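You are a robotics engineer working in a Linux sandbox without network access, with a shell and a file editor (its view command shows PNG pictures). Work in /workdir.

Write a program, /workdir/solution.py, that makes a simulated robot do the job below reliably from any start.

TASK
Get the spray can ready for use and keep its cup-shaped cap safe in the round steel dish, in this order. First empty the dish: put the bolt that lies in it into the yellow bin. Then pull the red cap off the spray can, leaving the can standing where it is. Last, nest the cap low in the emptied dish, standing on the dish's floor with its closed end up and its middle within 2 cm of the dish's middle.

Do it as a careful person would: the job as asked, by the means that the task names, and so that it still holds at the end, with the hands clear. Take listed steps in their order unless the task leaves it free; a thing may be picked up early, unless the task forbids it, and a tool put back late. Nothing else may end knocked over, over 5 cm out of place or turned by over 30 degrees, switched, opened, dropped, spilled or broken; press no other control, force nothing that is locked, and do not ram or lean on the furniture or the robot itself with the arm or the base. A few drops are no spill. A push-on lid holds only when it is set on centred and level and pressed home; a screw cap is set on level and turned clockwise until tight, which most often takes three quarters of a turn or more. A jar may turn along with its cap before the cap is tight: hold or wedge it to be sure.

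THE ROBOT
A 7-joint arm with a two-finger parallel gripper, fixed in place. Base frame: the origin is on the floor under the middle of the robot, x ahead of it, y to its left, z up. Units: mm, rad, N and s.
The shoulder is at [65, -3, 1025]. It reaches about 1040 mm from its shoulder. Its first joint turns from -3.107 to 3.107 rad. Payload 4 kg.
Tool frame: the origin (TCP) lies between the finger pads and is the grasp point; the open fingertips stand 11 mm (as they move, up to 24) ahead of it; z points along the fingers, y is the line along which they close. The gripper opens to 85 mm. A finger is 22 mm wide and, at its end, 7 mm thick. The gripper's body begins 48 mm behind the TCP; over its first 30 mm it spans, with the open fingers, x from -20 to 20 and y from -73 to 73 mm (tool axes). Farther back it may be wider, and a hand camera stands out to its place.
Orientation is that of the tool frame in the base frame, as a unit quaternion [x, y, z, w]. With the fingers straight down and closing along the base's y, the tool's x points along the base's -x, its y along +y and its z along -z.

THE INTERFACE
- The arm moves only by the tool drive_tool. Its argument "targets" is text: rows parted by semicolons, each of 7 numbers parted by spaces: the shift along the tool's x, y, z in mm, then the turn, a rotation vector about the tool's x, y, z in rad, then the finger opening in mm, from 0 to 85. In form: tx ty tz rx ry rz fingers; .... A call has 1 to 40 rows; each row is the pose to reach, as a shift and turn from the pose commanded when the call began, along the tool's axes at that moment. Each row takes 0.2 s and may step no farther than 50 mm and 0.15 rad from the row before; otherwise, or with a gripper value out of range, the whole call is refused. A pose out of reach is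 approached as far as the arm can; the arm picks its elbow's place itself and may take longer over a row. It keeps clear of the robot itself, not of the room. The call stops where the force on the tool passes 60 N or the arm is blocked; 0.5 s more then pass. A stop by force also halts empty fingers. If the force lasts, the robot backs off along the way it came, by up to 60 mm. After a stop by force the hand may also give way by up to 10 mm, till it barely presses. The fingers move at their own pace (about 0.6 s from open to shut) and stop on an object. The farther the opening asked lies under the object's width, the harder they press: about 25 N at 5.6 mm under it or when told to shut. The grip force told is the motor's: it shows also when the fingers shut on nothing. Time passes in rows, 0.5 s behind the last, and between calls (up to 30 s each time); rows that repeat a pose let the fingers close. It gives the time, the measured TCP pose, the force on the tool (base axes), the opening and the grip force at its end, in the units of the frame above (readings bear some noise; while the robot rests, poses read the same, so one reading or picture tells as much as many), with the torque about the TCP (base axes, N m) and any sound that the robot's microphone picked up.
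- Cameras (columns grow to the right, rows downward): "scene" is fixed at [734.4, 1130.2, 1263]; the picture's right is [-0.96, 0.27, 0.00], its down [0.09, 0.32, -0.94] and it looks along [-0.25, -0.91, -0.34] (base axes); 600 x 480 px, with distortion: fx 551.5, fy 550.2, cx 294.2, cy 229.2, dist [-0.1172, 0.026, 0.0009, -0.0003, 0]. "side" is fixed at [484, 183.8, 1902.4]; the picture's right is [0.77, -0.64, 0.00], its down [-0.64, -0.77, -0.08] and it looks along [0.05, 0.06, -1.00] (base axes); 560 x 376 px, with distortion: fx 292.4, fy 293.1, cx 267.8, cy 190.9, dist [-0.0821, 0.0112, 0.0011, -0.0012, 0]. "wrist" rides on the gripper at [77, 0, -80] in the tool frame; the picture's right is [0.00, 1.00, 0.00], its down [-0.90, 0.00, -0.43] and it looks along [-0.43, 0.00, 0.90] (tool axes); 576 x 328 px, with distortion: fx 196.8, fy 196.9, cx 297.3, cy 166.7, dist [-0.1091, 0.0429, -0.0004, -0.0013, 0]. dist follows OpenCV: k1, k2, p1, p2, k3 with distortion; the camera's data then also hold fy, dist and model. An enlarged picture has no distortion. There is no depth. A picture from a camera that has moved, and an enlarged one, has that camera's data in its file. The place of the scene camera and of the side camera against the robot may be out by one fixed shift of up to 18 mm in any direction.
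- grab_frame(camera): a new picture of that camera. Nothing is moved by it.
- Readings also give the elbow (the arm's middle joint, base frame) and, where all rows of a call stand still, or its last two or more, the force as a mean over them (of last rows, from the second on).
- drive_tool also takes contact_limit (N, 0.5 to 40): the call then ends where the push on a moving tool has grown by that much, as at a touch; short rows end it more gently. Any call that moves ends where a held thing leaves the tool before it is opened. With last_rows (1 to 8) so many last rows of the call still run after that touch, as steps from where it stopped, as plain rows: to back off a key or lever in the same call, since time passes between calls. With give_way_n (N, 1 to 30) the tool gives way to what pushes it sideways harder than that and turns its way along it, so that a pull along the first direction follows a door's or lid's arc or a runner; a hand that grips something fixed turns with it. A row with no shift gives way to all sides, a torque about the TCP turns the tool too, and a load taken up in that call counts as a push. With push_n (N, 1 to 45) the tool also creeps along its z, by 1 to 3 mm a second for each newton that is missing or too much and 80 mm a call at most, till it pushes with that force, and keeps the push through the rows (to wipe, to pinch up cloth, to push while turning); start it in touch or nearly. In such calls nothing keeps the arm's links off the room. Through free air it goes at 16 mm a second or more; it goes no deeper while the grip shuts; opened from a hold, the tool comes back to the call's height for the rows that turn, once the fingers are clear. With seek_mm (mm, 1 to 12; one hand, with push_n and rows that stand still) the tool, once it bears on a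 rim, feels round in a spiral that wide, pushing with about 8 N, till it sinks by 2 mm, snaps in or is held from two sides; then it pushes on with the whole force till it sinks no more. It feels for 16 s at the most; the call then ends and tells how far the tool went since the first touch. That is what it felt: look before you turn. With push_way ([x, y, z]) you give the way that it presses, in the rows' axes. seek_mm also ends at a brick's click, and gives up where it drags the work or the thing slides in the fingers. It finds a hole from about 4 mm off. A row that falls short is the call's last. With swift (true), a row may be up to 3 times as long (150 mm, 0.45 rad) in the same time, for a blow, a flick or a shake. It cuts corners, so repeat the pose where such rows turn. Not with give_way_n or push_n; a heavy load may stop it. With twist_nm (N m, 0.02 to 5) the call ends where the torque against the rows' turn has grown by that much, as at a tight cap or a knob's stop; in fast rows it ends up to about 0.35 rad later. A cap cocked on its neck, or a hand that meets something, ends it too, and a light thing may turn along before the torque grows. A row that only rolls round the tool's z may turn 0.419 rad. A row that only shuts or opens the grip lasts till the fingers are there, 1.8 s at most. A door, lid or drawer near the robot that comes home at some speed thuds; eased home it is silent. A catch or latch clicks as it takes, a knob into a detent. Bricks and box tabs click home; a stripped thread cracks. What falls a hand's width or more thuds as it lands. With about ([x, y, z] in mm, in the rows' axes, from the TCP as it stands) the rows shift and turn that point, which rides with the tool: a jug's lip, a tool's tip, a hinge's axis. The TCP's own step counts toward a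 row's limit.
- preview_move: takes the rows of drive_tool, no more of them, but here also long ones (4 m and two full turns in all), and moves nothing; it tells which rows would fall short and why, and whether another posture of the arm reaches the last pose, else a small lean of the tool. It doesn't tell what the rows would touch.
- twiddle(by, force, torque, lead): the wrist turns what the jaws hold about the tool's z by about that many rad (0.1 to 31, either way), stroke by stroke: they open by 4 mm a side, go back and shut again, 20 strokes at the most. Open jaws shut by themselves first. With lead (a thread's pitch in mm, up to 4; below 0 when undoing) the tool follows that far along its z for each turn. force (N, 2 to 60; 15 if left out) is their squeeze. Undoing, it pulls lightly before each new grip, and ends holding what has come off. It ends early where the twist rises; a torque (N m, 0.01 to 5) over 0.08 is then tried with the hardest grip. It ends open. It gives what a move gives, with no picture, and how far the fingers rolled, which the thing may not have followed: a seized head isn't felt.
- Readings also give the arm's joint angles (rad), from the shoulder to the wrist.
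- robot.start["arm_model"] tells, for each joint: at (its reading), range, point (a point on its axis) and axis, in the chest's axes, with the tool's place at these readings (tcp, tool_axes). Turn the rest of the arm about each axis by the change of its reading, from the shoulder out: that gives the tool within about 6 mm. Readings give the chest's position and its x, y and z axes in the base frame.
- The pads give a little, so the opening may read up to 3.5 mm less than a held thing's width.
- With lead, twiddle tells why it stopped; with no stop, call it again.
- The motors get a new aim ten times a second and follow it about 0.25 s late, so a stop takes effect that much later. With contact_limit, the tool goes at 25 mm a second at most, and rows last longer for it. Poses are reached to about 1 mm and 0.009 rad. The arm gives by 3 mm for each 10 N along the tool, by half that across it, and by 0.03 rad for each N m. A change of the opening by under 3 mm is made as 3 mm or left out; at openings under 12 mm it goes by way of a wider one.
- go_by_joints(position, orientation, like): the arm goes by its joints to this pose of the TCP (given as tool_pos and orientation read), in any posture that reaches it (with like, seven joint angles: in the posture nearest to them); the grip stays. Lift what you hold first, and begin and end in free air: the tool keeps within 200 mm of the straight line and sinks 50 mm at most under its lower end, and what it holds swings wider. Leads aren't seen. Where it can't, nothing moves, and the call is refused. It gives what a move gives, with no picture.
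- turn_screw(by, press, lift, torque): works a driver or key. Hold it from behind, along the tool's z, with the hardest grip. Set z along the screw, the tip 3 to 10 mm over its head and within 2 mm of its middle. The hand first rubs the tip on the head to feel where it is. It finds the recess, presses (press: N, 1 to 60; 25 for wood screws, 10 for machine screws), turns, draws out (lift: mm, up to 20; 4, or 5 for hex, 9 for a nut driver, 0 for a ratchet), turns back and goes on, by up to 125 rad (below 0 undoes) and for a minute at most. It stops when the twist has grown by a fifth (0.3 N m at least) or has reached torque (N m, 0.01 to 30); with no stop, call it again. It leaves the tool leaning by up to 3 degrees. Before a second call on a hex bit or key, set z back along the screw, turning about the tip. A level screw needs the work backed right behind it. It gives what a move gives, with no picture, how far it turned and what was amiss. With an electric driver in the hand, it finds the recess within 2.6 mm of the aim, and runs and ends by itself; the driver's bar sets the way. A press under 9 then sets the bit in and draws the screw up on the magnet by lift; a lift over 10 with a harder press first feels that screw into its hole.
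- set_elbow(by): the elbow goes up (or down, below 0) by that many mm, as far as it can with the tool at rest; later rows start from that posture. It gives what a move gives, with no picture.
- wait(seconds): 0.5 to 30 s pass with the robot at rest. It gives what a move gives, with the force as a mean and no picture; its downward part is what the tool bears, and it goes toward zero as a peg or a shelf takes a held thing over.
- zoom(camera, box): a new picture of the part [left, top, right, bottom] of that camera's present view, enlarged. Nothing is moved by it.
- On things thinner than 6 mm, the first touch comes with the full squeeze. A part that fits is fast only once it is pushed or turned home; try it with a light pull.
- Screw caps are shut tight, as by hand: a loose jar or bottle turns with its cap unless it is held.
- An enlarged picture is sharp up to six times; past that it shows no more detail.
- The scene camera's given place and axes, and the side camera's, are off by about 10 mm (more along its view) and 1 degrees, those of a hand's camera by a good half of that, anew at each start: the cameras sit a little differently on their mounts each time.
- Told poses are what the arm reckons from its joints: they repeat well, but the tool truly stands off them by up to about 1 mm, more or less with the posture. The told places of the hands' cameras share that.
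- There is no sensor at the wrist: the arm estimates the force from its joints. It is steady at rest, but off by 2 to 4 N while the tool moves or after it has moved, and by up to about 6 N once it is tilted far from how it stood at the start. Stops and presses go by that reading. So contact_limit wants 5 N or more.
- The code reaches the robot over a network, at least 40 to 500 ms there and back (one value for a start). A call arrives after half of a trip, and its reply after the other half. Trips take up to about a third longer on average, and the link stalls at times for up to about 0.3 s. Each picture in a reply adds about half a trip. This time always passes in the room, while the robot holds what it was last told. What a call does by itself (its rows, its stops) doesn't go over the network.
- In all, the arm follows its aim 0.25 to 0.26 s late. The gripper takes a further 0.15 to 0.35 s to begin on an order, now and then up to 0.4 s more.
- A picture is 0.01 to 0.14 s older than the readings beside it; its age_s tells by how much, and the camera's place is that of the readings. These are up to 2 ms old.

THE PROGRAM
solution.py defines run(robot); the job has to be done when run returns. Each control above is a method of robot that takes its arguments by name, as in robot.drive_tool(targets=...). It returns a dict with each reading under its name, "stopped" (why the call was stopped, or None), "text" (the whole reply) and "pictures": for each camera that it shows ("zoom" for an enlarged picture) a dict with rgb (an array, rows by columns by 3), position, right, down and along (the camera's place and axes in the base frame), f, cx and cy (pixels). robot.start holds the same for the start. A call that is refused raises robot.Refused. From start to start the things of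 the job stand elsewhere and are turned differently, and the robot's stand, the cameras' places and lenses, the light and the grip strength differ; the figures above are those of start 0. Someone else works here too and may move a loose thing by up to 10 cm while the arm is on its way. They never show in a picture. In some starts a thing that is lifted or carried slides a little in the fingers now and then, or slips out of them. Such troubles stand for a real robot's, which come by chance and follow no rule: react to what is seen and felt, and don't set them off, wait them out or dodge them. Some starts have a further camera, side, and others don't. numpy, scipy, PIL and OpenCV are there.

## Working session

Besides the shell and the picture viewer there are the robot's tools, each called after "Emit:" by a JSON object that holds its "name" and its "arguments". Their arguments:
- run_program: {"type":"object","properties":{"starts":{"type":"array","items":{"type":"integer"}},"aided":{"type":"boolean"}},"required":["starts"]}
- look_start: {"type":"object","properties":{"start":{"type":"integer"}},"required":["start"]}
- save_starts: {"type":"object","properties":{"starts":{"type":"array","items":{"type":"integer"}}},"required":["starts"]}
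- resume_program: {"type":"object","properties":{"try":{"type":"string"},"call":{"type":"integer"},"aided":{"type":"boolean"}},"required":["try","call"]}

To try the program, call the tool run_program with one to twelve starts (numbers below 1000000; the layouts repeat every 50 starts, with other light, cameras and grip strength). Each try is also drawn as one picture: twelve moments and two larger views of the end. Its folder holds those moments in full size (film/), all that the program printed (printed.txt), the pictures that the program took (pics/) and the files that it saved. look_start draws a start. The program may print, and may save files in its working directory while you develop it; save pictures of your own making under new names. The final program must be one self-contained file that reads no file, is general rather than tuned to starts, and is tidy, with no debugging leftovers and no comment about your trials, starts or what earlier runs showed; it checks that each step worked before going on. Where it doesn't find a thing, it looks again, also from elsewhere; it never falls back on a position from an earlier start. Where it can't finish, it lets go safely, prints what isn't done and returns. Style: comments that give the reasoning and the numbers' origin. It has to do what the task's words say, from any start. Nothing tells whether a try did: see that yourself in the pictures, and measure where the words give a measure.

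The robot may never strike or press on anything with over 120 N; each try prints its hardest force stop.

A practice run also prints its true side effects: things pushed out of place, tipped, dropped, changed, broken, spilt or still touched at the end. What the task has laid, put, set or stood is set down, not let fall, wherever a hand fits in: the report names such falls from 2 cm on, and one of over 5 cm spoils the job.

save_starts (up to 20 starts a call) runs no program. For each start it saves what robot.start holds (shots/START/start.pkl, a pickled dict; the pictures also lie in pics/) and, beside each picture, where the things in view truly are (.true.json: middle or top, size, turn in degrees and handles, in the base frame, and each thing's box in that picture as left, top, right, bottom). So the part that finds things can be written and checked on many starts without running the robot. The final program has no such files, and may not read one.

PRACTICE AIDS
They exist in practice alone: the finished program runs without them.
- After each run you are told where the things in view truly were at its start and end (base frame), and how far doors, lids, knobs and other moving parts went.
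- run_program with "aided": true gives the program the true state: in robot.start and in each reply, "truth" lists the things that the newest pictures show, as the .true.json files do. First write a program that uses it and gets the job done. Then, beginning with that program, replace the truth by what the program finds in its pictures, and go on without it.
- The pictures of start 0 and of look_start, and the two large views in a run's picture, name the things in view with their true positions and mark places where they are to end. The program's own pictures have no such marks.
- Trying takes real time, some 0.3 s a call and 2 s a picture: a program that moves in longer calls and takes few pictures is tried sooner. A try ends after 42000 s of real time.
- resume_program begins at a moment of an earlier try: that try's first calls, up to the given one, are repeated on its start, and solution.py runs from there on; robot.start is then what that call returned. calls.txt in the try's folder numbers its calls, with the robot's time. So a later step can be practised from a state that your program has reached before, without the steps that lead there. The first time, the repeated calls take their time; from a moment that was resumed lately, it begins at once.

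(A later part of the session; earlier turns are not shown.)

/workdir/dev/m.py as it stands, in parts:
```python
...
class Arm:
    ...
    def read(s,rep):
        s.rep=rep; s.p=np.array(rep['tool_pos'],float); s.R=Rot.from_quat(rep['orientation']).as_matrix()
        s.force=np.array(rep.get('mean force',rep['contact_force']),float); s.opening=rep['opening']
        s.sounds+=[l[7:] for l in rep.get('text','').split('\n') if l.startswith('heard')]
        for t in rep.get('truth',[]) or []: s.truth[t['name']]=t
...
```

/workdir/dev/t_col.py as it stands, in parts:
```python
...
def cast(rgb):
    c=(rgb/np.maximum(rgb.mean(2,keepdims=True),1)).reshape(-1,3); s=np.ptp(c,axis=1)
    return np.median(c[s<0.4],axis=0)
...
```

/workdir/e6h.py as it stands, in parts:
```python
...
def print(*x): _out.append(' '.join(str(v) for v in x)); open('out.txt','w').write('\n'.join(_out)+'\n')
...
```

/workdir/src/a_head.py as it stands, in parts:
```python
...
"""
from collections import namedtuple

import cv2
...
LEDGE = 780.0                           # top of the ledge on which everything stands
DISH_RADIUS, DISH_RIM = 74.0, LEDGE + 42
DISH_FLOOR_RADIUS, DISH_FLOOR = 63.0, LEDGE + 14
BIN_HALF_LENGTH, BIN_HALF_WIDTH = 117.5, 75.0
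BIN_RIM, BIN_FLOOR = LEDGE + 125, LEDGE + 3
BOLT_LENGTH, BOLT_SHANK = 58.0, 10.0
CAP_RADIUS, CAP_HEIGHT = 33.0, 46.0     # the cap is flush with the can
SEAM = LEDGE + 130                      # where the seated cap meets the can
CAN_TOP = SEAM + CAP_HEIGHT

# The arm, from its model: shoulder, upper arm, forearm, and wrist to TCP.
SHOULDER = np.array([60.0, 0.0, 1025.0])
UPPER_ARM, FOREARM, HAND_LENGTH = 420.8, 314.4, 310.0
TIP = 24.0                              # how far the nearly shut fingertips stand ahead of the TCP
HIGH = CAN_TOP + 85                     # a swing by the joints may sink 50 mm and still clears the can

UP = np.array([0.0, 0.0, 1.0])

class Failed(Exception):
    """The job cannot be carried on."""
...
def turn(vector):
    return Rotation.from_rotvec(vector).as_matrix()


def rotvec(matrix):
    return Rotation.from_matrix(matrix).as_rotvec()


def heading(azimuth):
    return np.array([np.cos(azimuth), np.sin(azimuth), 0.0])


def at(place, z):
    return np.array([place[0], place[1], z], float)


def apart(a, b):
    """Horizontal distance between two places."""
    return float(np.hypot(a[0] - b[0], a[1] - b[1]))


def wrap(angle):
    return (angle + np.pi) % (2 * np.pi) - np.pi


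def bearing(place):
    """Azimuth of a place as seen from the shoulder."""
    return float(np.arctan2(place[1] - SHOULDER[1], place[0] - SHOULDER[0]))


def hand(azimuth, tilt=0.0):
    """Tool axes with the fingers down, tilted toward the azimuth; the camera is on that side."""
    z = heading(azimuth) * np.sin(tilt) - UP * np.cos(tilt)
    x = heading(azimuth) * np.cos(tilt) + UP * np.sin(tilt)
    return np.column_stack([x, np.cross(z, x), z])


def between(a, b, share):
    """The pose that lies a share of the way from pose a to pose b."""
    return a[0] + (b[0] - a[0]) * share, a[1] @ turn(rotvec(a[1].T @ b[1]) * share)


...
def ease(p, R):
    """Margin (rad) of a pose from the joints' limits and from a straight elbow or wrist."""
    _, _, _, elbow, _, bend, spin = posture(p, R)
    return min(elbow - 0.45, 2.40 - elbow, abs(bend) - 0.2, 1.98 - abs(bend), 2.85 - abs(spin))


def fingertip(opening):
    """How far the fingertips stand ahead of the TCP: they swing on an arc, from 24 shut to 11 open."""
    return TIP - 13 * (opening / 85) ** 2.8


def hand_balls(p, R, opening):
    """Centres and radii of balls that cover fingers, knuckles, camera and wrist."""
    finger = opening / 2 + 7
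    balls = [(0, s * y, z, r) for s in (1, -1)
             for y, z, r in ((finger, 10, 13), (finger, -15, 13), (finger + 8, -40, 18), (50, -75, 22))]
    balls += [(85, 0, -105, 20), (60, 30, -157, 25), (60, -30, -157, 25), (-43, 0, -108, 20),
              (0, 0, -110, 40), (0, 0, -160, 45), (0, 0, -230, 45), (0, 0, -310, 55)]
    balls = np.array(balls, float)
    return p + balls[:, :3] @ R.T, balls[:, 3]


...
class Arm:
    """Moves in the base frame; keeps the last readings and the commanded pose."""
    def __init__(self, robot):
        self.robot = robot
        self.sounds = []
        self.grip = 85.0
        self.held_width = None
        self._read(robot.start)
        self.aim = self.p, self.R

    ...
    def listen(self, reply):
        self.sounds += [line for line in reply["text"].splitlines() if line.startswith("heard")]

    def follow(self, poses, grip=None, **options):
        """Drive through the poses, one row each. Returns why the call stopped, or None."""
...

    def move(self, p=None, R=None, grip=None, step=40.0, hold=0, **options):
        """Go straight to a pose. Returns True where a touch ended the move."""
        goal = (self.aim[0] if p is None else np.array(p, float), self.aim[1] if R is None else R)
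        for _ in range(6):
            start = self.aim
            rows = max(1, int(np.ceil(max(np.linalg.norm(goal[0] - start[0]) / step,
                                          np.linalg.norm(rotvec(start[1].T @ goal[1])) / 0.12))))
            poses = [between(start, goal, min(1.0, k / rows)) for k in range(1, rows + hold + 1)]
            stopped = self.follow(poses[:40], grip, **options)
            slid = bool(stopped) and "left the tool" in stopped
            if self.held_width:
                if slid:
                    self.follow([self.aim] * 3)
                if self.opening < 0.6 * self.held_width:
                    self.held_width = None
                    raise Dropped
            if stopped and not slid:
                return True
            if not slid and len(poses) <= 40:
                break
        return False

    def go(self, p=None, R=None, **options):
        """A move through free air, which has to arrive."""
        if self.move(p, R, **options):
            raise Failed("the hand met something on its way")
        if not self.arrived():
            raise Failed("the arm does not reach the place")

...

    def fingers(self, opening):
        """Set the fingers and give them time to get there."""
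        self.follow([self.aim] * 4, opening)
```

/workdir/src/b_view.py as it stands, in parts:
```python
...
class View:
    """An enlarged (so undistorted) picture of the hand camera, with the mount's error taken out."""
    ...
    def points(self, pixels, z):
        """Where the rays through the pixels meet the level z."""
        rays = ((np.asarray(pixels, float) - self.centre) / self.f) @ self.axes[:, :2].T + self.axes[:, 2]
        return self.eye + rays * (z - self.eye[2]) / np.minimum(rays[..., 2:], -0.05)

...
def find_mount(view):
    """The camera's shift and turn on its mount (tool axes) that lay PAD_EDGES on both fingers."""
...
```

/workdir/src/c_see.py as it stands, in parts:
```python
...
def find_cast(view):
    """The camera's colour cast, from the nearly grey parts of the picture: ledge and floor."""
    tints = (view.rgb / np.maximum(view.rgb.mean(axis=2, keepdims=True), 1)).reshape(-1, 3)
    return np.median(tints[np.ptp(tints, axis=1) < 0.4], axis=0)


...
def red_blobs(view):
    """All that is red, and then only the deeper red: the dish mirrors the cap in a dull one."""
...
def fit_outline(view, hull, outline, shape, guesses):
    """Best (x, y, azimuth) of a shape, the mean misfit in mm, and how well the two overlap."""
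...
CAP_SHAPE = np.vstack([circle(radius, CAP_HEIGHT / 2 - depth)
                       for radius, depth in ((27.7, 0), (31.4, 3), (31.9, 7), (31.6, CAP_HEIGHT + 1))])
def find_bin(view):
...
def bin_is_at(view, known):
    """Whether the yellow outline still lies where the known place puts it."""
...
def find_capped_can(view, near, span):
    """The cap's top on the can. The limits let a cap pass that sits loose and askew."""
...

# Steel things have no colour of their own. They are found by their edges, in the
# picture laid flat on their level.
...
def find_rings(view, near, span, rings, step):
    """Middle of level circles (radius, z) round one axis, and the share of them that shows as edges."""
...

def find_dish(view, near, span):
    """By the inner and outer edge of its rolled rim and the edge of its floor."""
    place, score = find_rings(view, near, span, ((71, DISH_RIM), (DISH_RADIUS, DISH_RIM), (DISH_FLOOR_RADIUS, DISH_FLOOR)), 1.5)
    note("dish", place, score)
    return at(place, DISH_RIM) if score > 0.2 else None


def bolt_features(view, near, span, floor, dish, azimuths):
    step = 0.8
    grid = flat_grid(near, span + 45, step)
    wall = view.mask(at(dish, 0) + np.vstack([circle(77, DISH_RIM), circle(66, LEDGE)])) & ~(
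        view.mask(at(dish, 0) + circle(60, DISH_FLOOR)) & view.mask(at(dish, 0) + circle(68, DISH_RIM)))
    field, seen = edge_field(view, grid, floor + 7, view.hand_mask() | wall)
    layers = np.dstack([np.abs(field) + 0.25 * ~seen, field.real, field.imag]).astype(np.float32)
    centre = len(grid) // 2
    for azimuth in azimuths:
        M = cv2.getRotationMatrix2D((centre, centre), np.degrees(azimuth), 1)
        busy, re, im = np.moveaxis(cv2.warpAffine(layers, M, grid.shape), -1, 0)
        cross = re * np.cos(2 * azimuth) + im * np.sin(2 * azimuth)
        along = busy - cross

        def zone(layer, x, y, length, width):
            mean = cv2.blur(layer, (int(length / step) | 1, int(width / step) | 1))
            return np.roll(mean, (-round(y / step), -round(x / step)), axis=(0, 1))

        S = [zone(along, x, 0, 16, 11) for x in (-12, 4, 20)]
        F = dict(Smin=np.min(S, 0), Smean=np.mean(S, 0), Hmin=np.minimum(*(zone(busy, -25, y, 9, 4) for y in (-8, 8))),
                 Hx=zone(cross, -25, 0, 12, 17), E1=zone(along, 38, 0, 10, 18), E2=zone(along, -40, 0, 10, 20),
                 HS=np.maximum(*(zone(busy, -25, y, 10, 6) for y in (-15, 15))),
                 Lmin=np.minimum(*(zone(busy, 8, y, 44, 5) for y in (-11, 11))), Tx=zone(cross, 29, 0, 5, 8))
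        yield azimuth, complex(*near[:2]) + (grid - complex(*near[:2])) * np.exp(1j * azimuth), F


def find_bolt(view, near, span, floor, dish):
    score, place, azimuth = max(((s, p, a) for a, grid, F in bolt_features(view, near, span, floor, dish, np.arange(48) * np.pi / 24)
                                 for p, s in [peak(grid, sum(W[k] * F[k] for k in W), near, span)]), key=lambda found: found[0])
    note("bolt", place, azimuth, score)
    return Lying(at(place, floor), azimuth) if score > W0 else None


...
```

```bash
cd /workdir && python - <<'E'
s=open('src/a_head.py').read()
s=s.replace('''CAN_TOP = SEAM + CAP_HEIGHT
''','''CAN_TOP, NOZZLE_TOP = SEAM + CAP_HEIGHT, LEDGE + 161
''')
s=s.replace('''def hand_balls(p, R, opening):
    """Centres and radii of balls that cover fingers, knuckles, camera and wrist."""
    finger = opening / 2 + 7
    balls = [(0, s * y, z, r) for s in (1, -1)
             for y, z, r in ((finger, 10, 13), (finger, -15, 13), (finger + 8, -40, 18), (50, -75, 22))]
    balls += [(85, 0, -105, 20), (60, 30, -157, 25), (60, -30, -157, 25), (-43, 0, -108, 20),
              (0, 0, -110, 40), (0, 0, -160, 45), (0, 0, -230, 45), (0, 0, -310, 55)]
    balls = np.array(balls, float)
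''','''def finger_depth(R, opening):
    """How far the lowest corner of the fingers lies under the TCP."""
    return np.abs(R[2]) @ [8, opening / 2 + 7, fingertip(opening)]


def hand_balls(p, R, opening):
    """Centres and radii of balls that cover fingers, knuckles, camera and wrist."""
    pad, tip = opening / 2, fingertip(opening)
    finger = [(x, pad + y, tip - back, r) for x in (-7, 7) for y, back, r in ((3.5, 4, 4), (4, 13, 5), (6.5, 25, 7), (8, 38, 9))]
    finger += [(0, pad + 15, -40, 18), (0, 50, -75, 22), (60, 30, -157, 25)]
    body = [(85, 0, -105, 20), (-43, 0, -108, 20), (0, 0, -110, 40), (0, 0, -160, 45), (0, 0, -230, 45), (0, 0, -310, 55)]
    balls = np.vstack([finger, np.multiply(finger, [1, -1, 1, 1]), body])
''')
s=s.replace("        self.held_width = None\n        self._read","        self.holding = False\n        self._read")
s=s.replace('''            if self.held_width:
                if slid:
                    self.follow([self.aim] * 3)
                if self.opening < 0.6 * self.held_width:
                    self.held_width = None
                    raise Dropped
''','''            if self.holding:
                if slid:
                    self.follow([self.aim] * 3)
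                if self.opening < self.grip + 2:        # nothing stops the fingers any more
                    self.holding = False
                    raise Dropped
''')
s=s.replace('''    def fingers(self, opening):
        """Set the fingers and give them time to get there."""
        self.follow([self.aim] * 4, opening)
''','''    def fingers(self, opening):
        """Set the fingers and give them time to get there."""
        self.holding = False
        self.follow([self.aim] * 4, opening)

    def take(self, opening, least, most):
        """Close toward that opening. True if a thing of the right width stops the fingers."""
        self.fingers(opening)
        self.holding = least < self.opening < most
        return self.holding

    def touch_down(self, expected):
        """Sink till something is felt, and return how far over the expected height that was.

        The force reads up to 4 N off in motion, so a touch well above that height is tried twice.
        """
        for _ in range(2):
            p = self.aim[0]
            if p[2] < expected + 35 or not self.move(at(p, expected + 30), contact_limit=10):
                self.move(at(p, expected - 16), step=5, contact_limit=6)
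            if self.p[2] < expected + 6:
                break
        return self.p[2] - expected
''')
open('src/a_head.py','w').write(s)

s=open('src/c_see.py').read()
s=s.replace('''# Steel things have no colour''','''def find_fallen_cap(view, floor_at):
    """The cap off the can, standing or on its side. Its outline does not tell which end is which."""
    on_side = CAP_SHAPE @ turn([0, np.pi / 2, 0]).T
    for hull, outline in red_blobs(view):
        floor = floor_at(view.points(hull[:, 0].mean(axis=0), DISH_FLOOR + 25))
        fits = []
        for shape, z, azimuths in ((CAP_SHAPE, floor + CAP_HEIGHT / 2, [0]), (on_side, floor + CAP_RADIUS, np.arange(4) * np.pi / 4)):
            middle = view.points(hull[:, 0].mean(axis=0), z)
            x, misfit, overlap = fit_outline(view, hull, outline, shape + UP * z, [at(middle, a) for a in azimuths])
            note("fallen", x, misfit, overlap)
            fits.append((misfit, overlap, Fallen(at(x, z), UP if shape is CAP_SHAPE else heading(x[2]))))
        misfit, overlap, cap = min(fits, key=lambda fit: fit[0])
        if misfit < 2 and overlap > 0.8:
            return cap
    return None


def is_hollow(view, middle, axis):
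    note("hollow", middle, axis)
    t = TRUTH["lid"]
    return t["tilt"] > 135 if abs(axis[2]) > .5 else AXIS[0] @ axis < 0


# Steel things have no colour''')
s=s.replace('''def bolt_features(''','''def find_bare_can(view, near, span):
    """By the valve's cup, the nozzle on it and the edge of the can's shoulder."""
    place, score = find_rings(view, near, span, ((14.5, LEDGE + 146), (8, LEDGE + 156), (31.5, LEDGE + 124)), 1.0)
    note("bare", place, score)
    return at(place, NOZZLE_TOP) if score > 0.27 else None


def bolt_features(''')
open('src/c_see.py','w').write(s)
E
cat > src/d_job.py <<'E'
# ---------------------------------------------------------------- the job

class Job:
    """The three steps, and what is known of where the things stand."""

    def __init__(self, robot):
        self.robot, self.arm = robot, Arm(robot)
        self.lens = robot.start["pictures"]["wrist"]
        self.camera = self.arm.R.T @ (np.array(self.lens["position"]) - self.arm.p)
        self.camera_axes = self.arm.R.T @ np.column_stack([self.lens[k] for k in ("right", "down", "along")])
        self.mount, self.cast = np.zeros(6), np.ones(3)
        self.dish = self.bin = self.can = None      # the can is known by its top, with or without the cap
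        self.bolt_in_bin = self.cap_is_off = self.cap_nested = False

    # -- looking

    def look(self, point=None, radius=0.0):
        """A picture of all that the hand camera sees, or of the ball round a point."""
        arm, lens = self.arm, self.lens
        size = np.array(lens["rgb"].shape[1::-1], float)
        middle, half = size / 2, size / 2
        if point is not None:
            d = (arm.R.T @ (point - arm.p) - self.camera - self.mount[:3]) @ self.camera_axes
            u = d[:2] / max(d[2], 30.0)
            u = u * (1 + lens["dist"][0] * min(u @ u, 1.0))
            half = np.full(2, np.clip(lens["f"] * radius / max(d[2], 30.0), 28, size[1] / 2))
            middle = np.clip(lens["f"] * u + [lens["cx"], lens["cy"]], half, size - half)
        reply = self.robot.zoom(camera="wrist", box=[int(v) for v in (*(middle - half), *(middle + half))])
        arm.listen(reply)
        return View(reply["pictures"]["zoom"], arm.p, arm.R, arm.opening, self.mount, self.cast)

    def stand_over(self, place, distance, azimuth=None, slant=0.0):
        """Swing the hand to where it sees that place on the ledge from above, clear of the fingers."""
        R = hand(bearing(place) if azimuth is None else azimuth, 0.3 + slant)
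        sight = np.array([-np.sin(0.2), 0.0, np.cos(0.2)])      # in the picture's upper half
        p = at(place, LEDGE) - R @ (sight * distance + self.camera)
        self.rise()
        self.arm.swing(self.in_reach(at(p, max(p[2], HIGH)), R), R)

    def places_to_search(self, first, ends, spacing):
        """That place, then places on and behind the ledge between the two ends, nearest first."""
        ys = np.arange(min(ends), max(ends) + spacing, spacing)
        places = [at((self.dish[0] + x, y), LEDGE) for x in (-50, spacing - 50) for y in ys]
        return [at(first, LEDGE)] + sorted(places, key=lambda place: apart(place, first))

    def survey(self):
        """Find dish, bin and can along the ledge, looking from one place after the other."""
        dish = box = can = None
        for y in (250, -50, 500, 100, 350, -200, 650):
            middle = np.array([540.0, y])           # the ledge runs across before the robot
            self.stand_over(middle, 480, 0.0)
            view = self.look()
            if not self.mount.any():
                mount = find_mount(view)
                if mount is None:
                    continue
                self.mount, self.cast = mount, find_cast(view)
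                view = self.look()
            box = box or find_bin(view)
            if dish is None:
                dish = find_dish(view, middle, 300, 0.31)
            if can is None:
                can = self.can if self.cap_is_off else find_capped_can(view, middle, 600)
            if box and dish is not None and can is not None:
                self.dish, self.bin, self.can = dish, box, can
                return
        raise Failed("dish, bin and can were not all found")

    def locate_bin(self):
        """Measure the bin from straight above: a view from aside may cut off a part of it."""
        for distance, azimuth in ((400, None), (480, 0.0)):
            self.stand_over(self.bin.place, distance, azimuth)
            seen = find_bin(self.look())
            if seen:
                self.bin = seen
                return
        raise Failed("the bin was not found again")

    def locate_dish(self):
        """Measure the dish from above, and return the picture."""
        for distance, azimuth in ((370, None), (480, 0.0)):
            self.stand_over(self.dish, distance, azimuth)
            view = self.look(self.dish, 0.35 * distance)
            seen = find_dish(view, self.dish, 120, 0.31)
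            if seen is not None:
                self.dish = seen
                return view
        raise Failed("the dish was not found again")

    def locate_can(self):
        """Look at the can from above. True if it bears its cap, False if it stands bare."""
        for distance, azimuth in ((430, None), (480, 0.0)):
            self.stand_over(self.can, distance, azimuth)
            view = self.look(self.can, 0.3 * distance)
            for find in (find_capped_can, find_bare_can):
                seen = find(view, self.can, 120)
                if seen is not None:
                    self.can = seen
                    return find is find_capped_can
        raise Failed("the can was not found standing")

    # -- planning

    @staticmethod
    def in_reach(p, R):
        """The place p, drawn toward the shoulder as far as the arm's length asks."""
        wrist = p - HAND_LENGTH * R[:, 2] - SHOULDER
        out = np.hypot(wrist[0], wrist[1])
        excess = out - np.sqrt(max(705.0 ** 2 - wrist[2] ** 2, 0.0))
        return p - at(wrist, 0) / out * max(excess, 0.0)

    def over_bin(self, points):
        """Horizontal distance of points from the bin's outline, below zero inside it."""
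        d = np.asarray(points)[..., :2] - self.bin.place[:2]
        along, across = heading(self.bin.azimuth)[:2], heading(self.bin.azimuth + np.pi / 2)[:2]
        a, b = np.abs(d @ along) - BIN_HALF_LENGTH, np.abs(d @ across) - BIN_HALF_WIDTH
        return np.hypot(np.maximum(a, 0), np.maximum(b, 0)) + np.minimum(np.maximum(a, b), 0)

    def floor_at(self, place):
        if apart(place, self.dish) < DISH_RADIUS:
            return DISH_FLOOR
        return BIN_FLOOR if self.over_bin(place) < 0 else LEDGE

    def clearance(self, p, R, opening, load=0.0):
        """Room between the hand, with a load of that radius, and the bin and the can."""
        centres, radii = hand_balls(p, R, opening)
        centres, radii = np.vstack([centres, p + 0.2 * load * UP]), np.append(radii, load)
        from_can = np.linalg.norm(centres[:, :2] - self.can[:2], axis=1) - CAP_RADIUS
        return min(np.min(np.hypot(np.maximum(aside, 0), np.maximum(centres[:, 2] - top, 0)) - radii)
                   for aside, top in ((self.over_bin(centres), BIN_RIM), (from_can, self.can[2])))

    def dish_clearance(self, p, R, opening):
        """Room between the hand and the dish's sloping wall."""
        centres, radii = hand_balls(p, R, opening)
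        foot, wall = np.array([DISH_FLOOR_RADIUS, DISH_FLOOR]), np.array([10, DISH_RIM - DISH_FLOOR - 1])
        d = np.column_stack([np.linalg.norm(centres[:, :2] - self.dish[:2], axis=1), centres[:, 2]]) - foot
        return np.min(np.linalg.norm(d - np.clip(d @ wall / (wall @ wall), 0, 1)[:, None] * wall, axis=1) - radii)

    def merit(self, p, R, opening):
        """How well a low pose suits: zero where nothing stands in its way, else below."""
        return (30 * min(ease(p, R) - 0.05, ease(p + 60 * UP, R) - 0.05, 0)
                + min(self.clearance(p, R, opening) - 15, 0) / 8 + min(self.dish_clearance(p, R, opening) - 3, 0) / 8)

    @staticmethod
    def way_merit(start, goal):
        """Likewise for the way between two poses, of which the one with least turning is best."""
        margin = min(ease(*between(start, goal, share)) for share in np.linspace(0.1, 0.9, 9))
        return 10 * min(margin + 0.1, 0) - 0.1 * np.linalg.norm(rotvec(start[1].T @ goal[1]))

    # -- moving

    def rise(self):
        p, R = self.arm.aim
        if p[2] < HIGH - 1:
            self.arm.go(self.in_reach(at(p, HIGH), R))

    def hover(self, p, R):
        """Bring the open hand to a pose above the things."""
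        self.rise()
        self.arm.grip = 85.0
        self.arm.swing(self.in_reach(at(p, HIGH), R), R)
        self.arm.go(p)

    def carry(self, p, R, load):
        """Take the load to a pose, rising as high as bin and can ask and sinking once they are passed."""
        arm = self.arm
        count = int(max(apart(arm.aim[0], p) / 22, np.linalg.norm(rotvec(arm.aim[1].T @ R)) / 0.11, 1)) + 2
        way, z = [], p[2]
        for q, Q in (between(arm.aim, (p, R), share) for share in np.linspace(1, 0, count)):
            while z < HIGH and self.clearance(at(q, z), Q, arm.opening, load) < 10:
                z += 5
            way.insert(0, (at(q, z), Q))
        arm.go(at(arm.aim[0], max(z, arm.aim[0][2])), step=25)
        arm.go_along(way[1:])

    def set_in_dish(self, R, height, load):
        """Set the held thing down in the dish's middle, with the TCP that high over its floor."""
        arm = self.arm
        self.carry(at(self.dish, DISH_RIM + 50), R, load)
        over = arm.touch_down(DISH_FLOOR + height)
        if over > 18:                   # the rim stands 28 over the floor
            arm.go(at(arm.p, DISH_RIM + 55))
            return False
        arm.move(arm.p + UP)
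        arm.fingers(min(arm.opening + 16, 85))
        arm.go(arm.aim[0] + 60 * UP)
        return True

    def let_go(self):
        """Set a held thing down where it is, open the hand and take it up out of the way."""
        arm = self.arm
        try:
            if arm.holding:
                arm.touch_down(LEDGE + 25)
        except Dropped:
            pass
        arm.fingers(min(arm.opening + 16, 85))
        arm.move(self.in_reach(at(arm.p, max(arm.p[2], HIGH)), arm.R))
        arm.fingers(85)

    # -- step 1: the bolt

    def empty_dish(self):
        self.locate_bin()
        around = self.dish
        for _ in range(12):
            bolt = self.search_bolt(around)
            if self.over_bin(bolt.place) < 0:
                self.bolt_in_bin = True
                return
            try:
                around = bolt.place
                if self.pick_bolt(bolt):
                    if self.arm.opening < BOLT_LENGTH / 2:
                        self.lay_bolt_in_bin()
                    else:               # held by its ends, the hand is too wide for the bin
                        R = self.dish_hand(self.arm.aim, self.arm.R, TIP)[1]
                        if not self.set_in_dish(R, finger_depth(R, BOLT_LENGTH), 30):
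                            raise Failed("the bolt did not get down into the dish")
                    around = self.arm.p
            except Dropped:
                around = self.arm.p
        raise Failed("the bolt could not be brought into the bin")

    def search_bolt(self, around):
        """Look where the bolt should be, then in dish and bin, round the bin, and all along the ledge."""
        self.rise()
        self.arm.grip = 85.0
        round_bin = [self.bin.place + 170 * heading(self.bin.azimuth + a) for a in np.arange(4) * np.pi / 2]
        first, *others = self.places_to_search(around, (self.bin.place[1] - 150, self.dish[1] + 150), 170)
        for place in (first, self.dish, self.bin.place, *round_bin, *others):
            if apart(place, self.dish) < 60:
                view, place = self.locate_dish(), self.dish
            else:
                self.stand_over(place, 370)
                view = self.look(at(place, LEDGE), 130)
            bolt = find_bolt(view, place, 130, self.floor_at(place), self.dish)
            if bolt:                    # only a close picture tells it for sure from cracks and reflections
                floor = self.floor_at(bolt.place)
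                bolt = find_bolt(self.look(at(bolt.place, floor), 60), bolt.place, 20, floor, self.dish)
            if bolt:
                return bolt
        raise Failed("the bolt was not found")

    def bolt_grasp(self, bolt):
        """Tool pose and opening: upright across the shank, unless walls ask for a lean or for its ends."""
        def plan(quarter, opening, tilt, roll):
            R = hand(bolt.azimuth + quarter * np.pi / 2, tilt) @ turn([roll, 0, 0])
            lowest = R @ [-12 * tilt, 0, fingertip(opening) - 5]        # the part of the pads that grips
            p = at(bolt.place - lowest, bolt.place[2] + finger_depth(R, opening))
            cost = ({34: 0, 22: 0.25, 76: 1.2}[opening] + abs(tilt) + 2 * abs(roll)
                    + 0.03 * abs(wrap(bolt.azimuth + quarter * np.pi / 2 - bearing(p))))
            return self.merit(p, R, opening) - cost, p, R, opening

        return max((plan(*hold, tilt, roll) for hold in ((0, 34), (2, 34), (0, 22), (2, 22), (1, 76), (3, 76))
                    for tilt in (0, 0.15, -0.15, 0.35, -0.35, 0.6, -0.6) for roll in (0, 0.18, -0.18)),
                   key=lambda option: option[0])[1:]

    def pick_bolt(self, bolt):
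        """Look once more from close by, feel for the floor and grip. False if it has to be sought anew."""
        arm = self.arm
        p, R, opening = self.bolt_grasp(bolt)
        self.hover(self.in_reach(at(p, CAN_TOP + 15), R), R)
        seen = find_bolt(self.look(bolt.place, 70), bolt.place, 15, bolt.place[2], self.dish)
        if seen is None or abs(np.sin(seen.azimuth - bolt.azimuth)) > 0.3:
            return False
        p, R = p + seen.place - bolt.place, turn(UP * wrap(2 * (seen.azimuth - bolt.azimuth)) / 2) @ R
        arm.go(at(p, CAN_TOP), R, grip=opening, hold=2)
        width = BOLT_SHANK if opening < BOLT_LENGTH else BOLT_LENGTH
        if arm.touch_down(p[2]) < 6:
            arm.move(arm.p + UP * (1.5 + finger_depth(R, width) - finger_depth(R, opening)))
            if arm.take(max(width - 10, 0), width - 4, width + 12):     # the head is up to 20 wide
                arm.go(arm.aim[0] + 30 * UP, step=15)
                return True
            arm.fingers(opening)
        arm.go(at(arm.p, CAN_TOP))
        return False

    def bin_pose(self, z):
        """Tool pose in the bin: the fingers close across it, and the camera has its length to itself."""
        def pose(flip, lean):
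            azimuth = self.bin.azimuth + flip
            p = at(self.bin.place, z) - 20 * heading(azimuth)
            return p, turn(heading(bearing(p) - np.pi / 2) * lean) @ hand(azimuth)

        def merit(option):
            p, R = pose(*option)
            return (10 * min(ease(at(p, BIN_FLOOR + TIP), R), ease(at(p, BIN_RIM + 45), R), 0.05)
                    - 3 * option[1] - 0.1 * np.linalg.norm(rotvec(self.arm.R.T @ R)))

        return pose(*max(((f, a) for f in (0, np.pi) for a in (0, 0.04, 0.08, 0.12)), key=merit))

    def lay_bolt_in_bin(self):
        arm, above = self.arm, BIN_RIM + 45
        for _ in range(4):
            self.carry(*self.bin_pose(above), 30)
            arm.go(*self.bin_pose(above))
            if bin_is_at(self.look(), self.bin):
                arm.go(*self.bin_pose(BIN_RIM + 10))
                if arm.touch_down(BIN_FLOOR + TIP) < 25:        # a bolt held aslant touches first
                    arm.move(arm.p + UP)
                    arm.fingers(arm.opening + 12)
                    arm.go(at(arm.p, above))
                    return
                arm.go(at(arm.p, above))
            self.locate_bin()
        raise Failed("the hand did not get down into the bin")

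    # -- step 2: the cap off the can

    def cap_hand(self):
        """Tool axes for the cap: 40 degrees of tilt, or more where the can stands far out."""
        def merit(option):
            R = hand(bearing(self.can) + option[0], option[1])
            margin = min(ease(at(self.can, z) - back * R[:, 2], R) for z, back in ((SEAM + 15, 0), (SEAM + 75, 0), (SEAM + 35, 70)))
            return 10 * min(margin, 0.08) - 0.2 * abs(option[0] + 0.01) - abs(option[1] - 0.7)

        swing, tilt = max(((s, t) for s in np.arange(-1.5, 1.51, 0.1) for t in np.arange(0.7, 1.1, 0.04)), key=merit)
        return hand(bearing(self.can) + swing, tilt)

    def sight_cap(self, span):
        """Measure the cap on the can from close by. False if it is not within that span."""
        seen = find_capped_can(self.look(at(self.can, CAN_TOP - 10), 55), self.can, span)
        if seen is not None:
            self.can = seen
        return seen is not None

    def approach_cap(self):
        """Bring the open fingers just over the cap, looking on the way. Returns the tool axes."""
        arm = self.arm
        for _ in range(4):
            R = self.cap_hand()
            self.rise()
            arm.grip = 85.0
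            arm.swing(self.in_reach(at(self.can, SEAM + 45) - 115 * R[:, 2], R), R)
            if self.sight_cap(20):
                arm.go(at(self.can, SEAM + 35) - 55 * R[:, 2])
                if self.sight_cap(12):
                    return R
            if not self.locate_can():
                break
        raise Failed("the cap was not found on the can")

    def cap_is_loose(self):
        """The cap pops as it comes off its seat, and snaps if it goes back on."""
        heard = " ".join(self.arm.sounds)
        return heard.rfind("pop") > heard.rfind("snap")

    def pry(self, R, way, grip):
        """Pop the cap off its seat with one hand.

        A straight pull would lift the can, which weighs under 4 N. So the tilted pads take the cap
        with their lowest corners on the can's shoulder just under the seam, and press down on the
        can. Rolling the hand then shears the pads: one keeps the can down, the other lifts the cap.
        """
        arm = self.arm
        side = R[:, 1]
        ahead = np.cross(UP, side)
        frame = np.column_stack([ahead, side, UP])
        sin, cos = R[2, 0], -R[2, 2]
        back, below = 4.0, 4.5
        corner = max((back * sin - fingertip(2 * CAP_RADIUS)) / cos, (-11 - back * cos) / sin)

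        def seat():
            return at(self.can, SEAM - below - corner) - back * ahead

        def pose(u):
            return origin + frame @ u[:3], turn(side * u[3] + ahead * u[4]) @ R

        def measured():
            r = rotvec(arm.R @ R.T)
            return np.array([*((arm.p - origin) @ frame), r @ side, r @ ahead])

        def shift(change, rows, hold=0):
            nonlocal u
            if arm.follow([pose(u + change * min(1, k / rows)) for k in range(1, rows + hold + 1)]):
                arm.follow([pose(u + change)] * 3)
            u = u + change

        def press_and_roll(roll, rows=3, hold=0):
            e, missing = measured() - rest, press - (arm.force[2] - unloaded)
            shift(np.array([-0.6 * e[0], -0.7 * e[1] - way * roll * 20, -missing / 1.7, -0.6 * e[3], way * roll]), rows, hold)

        if arm.move(seat(), R, contact_limit=8) or not self.sight_cap(6):
            return
        origin = seat()
        arm.move(origin, hold=1)
        arm.move(grip=grip, hold=4)
        u, rest, unloaded = np.zeros(5), measured(), arm.force[2]
        press = 0.45 * arm.reply["grasp_force"]
        for _ in range(3):
            if press - (arm.force[2] - unloaded) < 1.5:
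                break
            press_and_roll(0, 1, 2)
        for _ in range(6):
            press_and_roll(0.03)
            if self.cap_is_loose():
                for _ in range(3):
                    press_and_roll(0.025)
                break
        e = measured()
        if self.cap_is_loose():
            shift(np.array([0, 0, e[2], 0, e[4]]) - u, 3, 1)
            arm.move(grip=arm.opening + 5, hold=3)
            arm.move(origin, R, hold=1)
        else:
            shift(np.array([0, 0, e[2] - 2, 0, 0]) - u, 4, 1)
        arm.move(grip=85, hold=2)

    def lift_cap(self, R):
        """Take the loose cap by its wall and lift it clear. False if the can would come along."""
        arm = self.arm
        self.sight_cap(25)
        grasp = at(self.can, SEAM + CAP_HOLD) - 3 * np.cross(UP, R[:, 1])
        arm.move(grasp, R, hold=1)
        if arm.take(*CAP_GRIP):
            unloaded = arm.force[2]
            arm.move(grasp + 12 * UP, hold=3)
            if self.cap_is_loose() and arm.force[2] - unloaded > -3:
                self.cap_is_off, self.can = True, at(self.can, NOZZLE_TOP)
                arm.go(grasp + (NOZZLE_TOP - SEAM + 15) * UP, step=12)
                return True
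            arm.move(grasp, step=5)
        arm.fingers(85)
        return False

    def uncap(self):
        """Ends with the cap in the hand, over the can."""
        for attempt in range(6):
            R = self.approach_cap()
            if not self.cap_is_loose():
                self.pry(R, (-1) ** attempt, CAP_GRIP[0] if attempt < 2 else 0)
            if self.cap_is_loose() and self.lift_cap(R):
                return
            self.arm.go(at(self.can, SEAM + 30) - 80 * R[:, 2], R)
        raise Failed("the cap did not come off")

    # -- step 3: the cap into the dish

    def dish_hand(self, start, R, height):
        """The tool axes R, turned about the vertical to suit the dish and the way there; with their merit."""
        def plan(angle):
            low = at(self.dish, DISH_FLOOR + height), turn(UP * angle) @ R
            return self.merit(*low, 82) + self.way_merit(start, (low[0] + 50 * UP, low[1])), low[1]

        return max(map(plan, np.arange(-12, 12) * np.pi / 12), key=lambda option: option[0])

    def nest_cap(self):
        """Carry the cap from the can to the dish, making sure on arrival that the dish is still there."""
        arm = self.arm
        for _ in range(3):
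            R = self.dish_hand(arm.aim, arm.aim[1], CAP_HOLD)[1]
            for back in (0, 90):        # the cap hides the dish if that has been moved toward the hand
                self.carry(at(self.dish, DISH_RIM + 50) - back * np.cross(UP, R[:, 1]), R, 45)
                seen = find_dish(self.look(), self.dish, 120, 0.17 if back == 0 else 0.25)
                if seen is not None:
                    self.dish = seen
                    if self.set_in_dish(R, CAP_HOLD, 45):
                        return
                    break
        raise Failed("the cap did not get down into the dish")

    def search_cap(self, around):
        """Find the cap that is off the can, and which way its closed end faces."""
        for place in self.places_to_search(around, (self.dish[1] - 250, self.can[1] + 200), 250):
            self.stand_over(place, 450)
            cap = find_fallen_cap(self.look(), self.floor_at)
            if cap:
                self.stand_over(cap.place, 370)
                view = self.look(cap.place, 70)
                cap = find_fallen_cap(view, self.floor_at)
            if cap:
                axis = cap.axis
                if axis[2] == 0:        # on its side: look aslant at the end that faces the robot
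                    axis = -axis * np.sign(axis @ heading(bearing(cap.place)))
                    self.stand_over(cap.place, 450, np.arctan2(-axis[1], -axis[0]), 0.5)
                    view = self.look(cap.place, 60)
                return Fallen(cap.place, -axis if is_hollow(view, cap.place, axis) else axis)
        raise Failed("the cap was not found")

    def cap_grasps(self, cap):
        """Ways to take the loose cap, best first: merit, tool pose, and tool axes to set it down with.

        Tipping the hand by a right angle about the pads turns the cap from its back onto its side,
        or from there upright. These tilts keep both the camera and the palm off the ledge.
        """
        tilts = [(t, t) for t in (0, 0.35, 0.7, 0.95)] + [(-0.65, np.pi / 2 - 0.65), (np.pi / 2 - 0.65, -0.65)]
        azimuths = np.arange(24) * np.pi / 12 if cap.axis[2] else np.arctan2(cap.axis[1], cap.axis[0]) + np.array([0, np.pi])
        options = []
        for azimuth, (first, last), higher in itertools.product(azimuths, tilts, (4, 13)):
            p, R, final = cap.place + higher * UP, hand(azimuth, first), hand(azimuth, last)
            upright = (final @ R.T @ cap.axis)[2]
            cost = 0.1 * abs(first) + 0.04 * higher + 0.03 * abs(wrap(azimuth - bearing(p)))
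            options.append((self.merit(p, R, 82) + 1.5 * (upright - 1) - cost, p, R, final))
        return sorted(options, key=lambda option: -option[0])

    def fetch_cap(self, cap):
        """Bring a fallen or ill-placed cap to the dish's middle, and as near to upright as one grasp can."""
        arm, plans = self.arm, []
        for merit, p, R, final in self.cap_grasps(cap)[:6]:
            for angle in np.arange(-12, 12) * np.pi / 12:
                Q = turn(UP * angle) @ final
                axis = np.round(Q @ R.T @ cap.axis, 6)
                laid = Fallen(at(self.dish, DISH_FLOOR + (CAP_HEIGHT / 2 if axis[2] else CAP_RADIUS)), axis)
                low = laid.place + Q @ R.T @ (p - cap.place)
                total = merit + self.merit(low, Q, 82) + self.way_merit((p + 50 * UP, R), (low + 50 * UP, Q))
                if not axis[2]:         # on its side, it should lie handy for the next grasp
                    total += 0.5 * self.cap_grasps(laid)[0][0]
                plans.append((total, p, R, Q, low[2] - DISH_FLOOR))
        _, p, R, Q, height = max(plans, key=lambda plan: plan[0])
        self.hover(self.in_reach(at(p, CAN_TOP + 30), R), R)
        arm.move(at(p, p[2] + 60), grip=82, contact_limit=10)
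        if apart(arm.p, p) < 5:
            arm.move(p, contact_limit=6)
        if arm.p[2] < p[2] + 10 and arm.take(*CAP_GRIP):
            if not self.set_in_dish(Q, height, 45):
                raise Failed("the cap did not get down into the dish")
        else:
            arm.fingers(85)

    def keep_cap(self):
        """Steps 2 and 3. After each go, the can and the cap are looked at, and what is amiss is put right."""
        capped, around = not self.cap_is_off, self.dish
        for _ in range(14):
            try:
                if capped:
                    self.uncap()
                    self.nest_cap()
                    around = self.dish
                self.rise()
                self.arm.grip = 85.0
                capped = self.locate_can()
                self.cap_is_off = not capped
                if capped:
                    continue
                self.locate_dish()
                cap = self.search_cap(around)
                if cap.axis[2] > 0 and apart(cap.place, self.dish) < 13:       # 20 asked, less the measuring error
                    self.cap_nested = True
                    return
                self.fetch_cap(cap)
                around = self.arm.p
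            except Dropped:
                capped, around = False, self.arm.p
        raise Failed("the cap could not be nested in the dish")


def run(robot):
    """After a surprise the robot lets go, looks at everything afresh and goes on, a few times at most."""
    job = Job(robot)
    for _ in range(4):
        try:
            job.survey()
            if not job.bolt_in_bin:
                job.empty_dish()
            job.keep_cap()
            print("Done: the bolt lies in the bin, the can stands open, and the cap is nested in the dish.")
            return
        except (Failed, robot.Refused) as trouble:
            print("Trouble:", trouble)
            job.let_go()
    steps = (("the bolt is not in the bin", job.bolt_in_bin), ("the cap is not off the can", job.cap_is_off),
             ("the cap is not nested in the dish", job.cap_nested))
    print("Not done:", "; ".join(step for step, done in steps if not done))
E
python - <<'E'
s=open('/workdir/src/a_head.py').read()
s=s.replace("from collections import namedtuple\n","import itertools\nfrom collections import namedtuple\n")
s=s.replace('''UP = np.array''','''CAP_HOLD = 28.0                         # height of the TCP over the carried cap's edge
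CAP_GRIP = 61.0, 63.5, 72.0             # opening asked, and least and most opening with the cap held

UP = np.array''')
s=s.replace('''    def move(self, p=None, R=None, grip=None, step=40.0, hold=0, **options):
        """Go straight to a pose. Returns True where a touch ended the move."""
        goal = (self.aim[0] if p is None else np.array(p, float), self.aim[1] if R is None else R)
        for _ in range(6):
            start = self.aim
            rows = max(1, int(np.ceil(max(np.linalg.norm(goal[0] - start[0]) / step,
                                          np.linalg.norm(rotvec(start[1].T @ goal[1])) / 0.12))))
            poses = [between(start, goal, min(1.0, k / rows)) for k in range(1, rows + hold + 1)]
            stopped''','''    def move(self, p=None, R=None, grip=None, step=40.0, hold=0, via=(), **options):
        """Go straight to a pose, or by way of others. Returns True where a touch ended the move."""
        way = [*via, (self.aim[0] if p is None else np.array(p, float), self.aim[1] if R is None else R)]
        for _ in range(8):
            poses = []
            for start, goal in zip([self.aim] + way, way):
                rows = max(1, int(np.ceil(max(np.linalg.norm(goal[0] - start[0]) / step,
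                                              np.linalg.norm(rotvec(start[1].T @ goal[1])) / 0.12))))
                poses += [between(start, goal, k / rows) for k in range(1, rows + 1)]
            poses += way[-1:] * hold
            stopped''')
s=s.replace('''            if not slid and len(poses) <= 40:
                break
''','''            if not slid and len(poses) <= 40:
                break
            way = way[np.argmin([np.linalg.norm(q - self.p) + 100 * np.linalg.norm(Q - self.R) for q, Q in way]):]
''')
open('/workdir/src/a_head.py','w').write(s)
s=open('/workdir/src/d_job.py').read()
s=s.replace("        arm.go_along(way[1:])\n","        arm.go(*way[-1], via=way[1:-1])\n")
open('/workdir/src/d_job.py','w').write(s)
s=open('/workdir/src/c_see.py').read()
s=s.replace("def find_dish(view, near, span):","def find_dish(view, near, span, least):").replace("if score > 0.2 else None","if score > least else None")
open('/workdir/src/c_see.py','w').write(s)
E
cat > src/z_debug.py <<'E'


# ---- development only
import pickle as _pk, sys as _sys, traceback as _tb
np.set_printoptions(precision=1,suppress=True,linewidth=220)
TRUTH={}; _L=[]; _O=[]; AXIS=[UP]
def log(*x): _O.append(' '.join(str(v) for v in x))
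def note(*x): log('   NOTE',*[round(float(v),2) if isinstance(v,(float,np.floating)) else v for v in x])
def _where():
    f=_sys._getframe(2); s=[]
    while f and f.f_code.co_name not in('run','_run0'):
        n=f.f_code.co_name
        if n not in('follow','move','go','<listcomp>','g','_look'): s.append(n)
        f=f.f_back
    return s
class _Spy:
    def __init__(s,r): s.r=r; s.start=r.start; s.Refused=r.Refused; s.n=0; s.tr(r.start)
    def tr(s,rep):
        for t in rep.get('truth',[]) or []:
            o=TRUTH.get(t['name']); k='centre' if 'centre' in t else 'top'
            if o and np.linalg.norm(np.array(o[k][:2])-t[k][:2])>20 and t['name'] in('parts bin','parts dish','penetrating oil can'): log('   MOVED',t['name'],o[k],t[k],o.get('yaw'),t.get('yaw'))
            TRUTH[t['name']]=t
    def __getattr__(s,name):
        def g(**kw):
            w=_where()
            try: rep=getattr(s.r,name)(**kw)
            except s.r.Refused as e: log('REFUSED',name,w,e); raise
            s.n+=1; s.tr(rep)
            if name=='zoom':
                J=_J[0]; log(s.n,'zoom','/'.join(w[1:3]))
                _L.append(dict(n=s.n,tag='/'.join(w[1:4]),pic={k:v for k,v in rep['pictures']['zoom'].items() if k!='rgb'},p=J.arm.p,R=J.arm.R,opening=J.arm.opening,mount=J.mount.copy(),cast=J.cast.copy(),truth=dict(TRUTH),box=kw['box'],cam=kw['camera'],axis=AXIS[0].copy(),known=dict(dish=J.dish,can=J.can,bin=J.bin and tuple(J.bin))))
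            else:
                tt=lambda n:'%s/%s'%([int(v) for v in TRUTH[n]['centre']],TRUTH[n]['tilt']) if n in TRUTH else ''
                log(s.n,'%.0fs'%rep['time_s'],'/'.join(w[:2]),np.array(rep['tool_pos']),'F',np.array(rep.get('mean force',rep['contact_force'])),'o',rep['opening'],rep['grasp_force'],'j',np.array(rep['joint angles']),
                    *(('b',tt('bolt')) if 'empty_dish' in w else ('l',tt('lid'),'c',tt('penetrating oil can'))),*[l for l in rep['text'].split('\n') if l.startswith('heard')],('STOP '+rep['stopped'][:60]) if rep['stopped'] else '')
            return rep
        return g
_J=[]; _i0=Job.__init__
def _i1(s,r): _J.append(s); _i0(s,r)
Job.__init__=_i1
_run0=run
def run(robot):
    try: _run0(_Spy(robot))
    except Exception: log(_tb.format_exc()); print('CRASH',_tb.format_exc()[-400:])
    finally:
        open('out.txt','w').write('\n'.join(_O)+'\n'); _pk.dump(_L,open('log.pkl','wb'))
E
sed -i "s/g\['find_dish'\](\([^;]*\));/g['find_dish'](\1,0);/g" dev/t_all.py; ./mk see && echo ok
```

```text
ok
```

Emit:
{"name": "run_program", "arguments": {"starts": [0,1], "aided": true}}

```text
start 0: the program ran to its end; ended at 124 s after 86 calls; force stops 0; side effects: none; picture: runs/039_start0/film.png
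truly, at the start (base frame, mm): bolt middle [585.0, 250.0, 803.0], turned -90.0 degrees; parts bin middle [567.0, 26.0, 842.0], turned 123.0 degrees; penetrating oil can middle [620.0, 684.0, 861.0], turned -120.0 degrees; lid middle [620.0, 684.0, 933.0], turned -120.0 degrees; parts dish top [585.0, 250.0, 794.0], turned -90.0 degrees
truly, at the end (base frame, mm): bolt middle [549.0, 17.0, 793.0], turned -147.0 degrees; parts bin middle [567.0, 26.0, 843.0], turned 123.0 degrees; penetrating oil can middle [617.0, 687.0, 861.0], turned -121.0 degrees; lid middle [584.0, 249.0, 817.0], turned -98.0 degrees; parts dish top [585.0, 250.0, 794.0], turned -90.0 degrees; steel parts dish middle [585.0, 250.0, 801.0], turned -90.0 degrees
Done: the bolt lies in the bin, the can stands open, and the cap is nested in the dish.

start 1: the program ran to its end; ended at 143 s after 83 calls; force stops 0; side effects: none; picture: runs/039_start1/film.png
truly, at the start (base frame, mm): bolt middle [535.0, 150.0, 803.0], turned -90.0 degrees; parts bin middle [462.0, -274.0, 842.0], turned 1.0 degrees; penetrating oil can middle [466.0, 323.0, 861.0], turned 41.0 degrees; lid middle [466.0, 323.0, 933.0], turned 41.0 degrees; parts dish top [535.0, 150.0, 794.0], turned -90.0 degrees
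truly, at the end (base frame, mm): bolt middle [464.0, -297.0, 793.0], turned -89.0 degrees; parts bin middle [462.0, -274.0, 843.0], turned 2.0 degrees; penetrating oil can middle [465.0, 326.0, 861.0], turned 42.0 degrees; lid middle [539.0, 151.0, 817.0], turned 44.0 degrees; parts dish top [535.0, 150.0, 794.0], turned -90.0 degrees; steel parts dish middle [535.0, 150.0, 801.0], turned -90.0 degrees
Done: the bolt lies in the bin, the can stands open, and the cap is nested in the dish.
```

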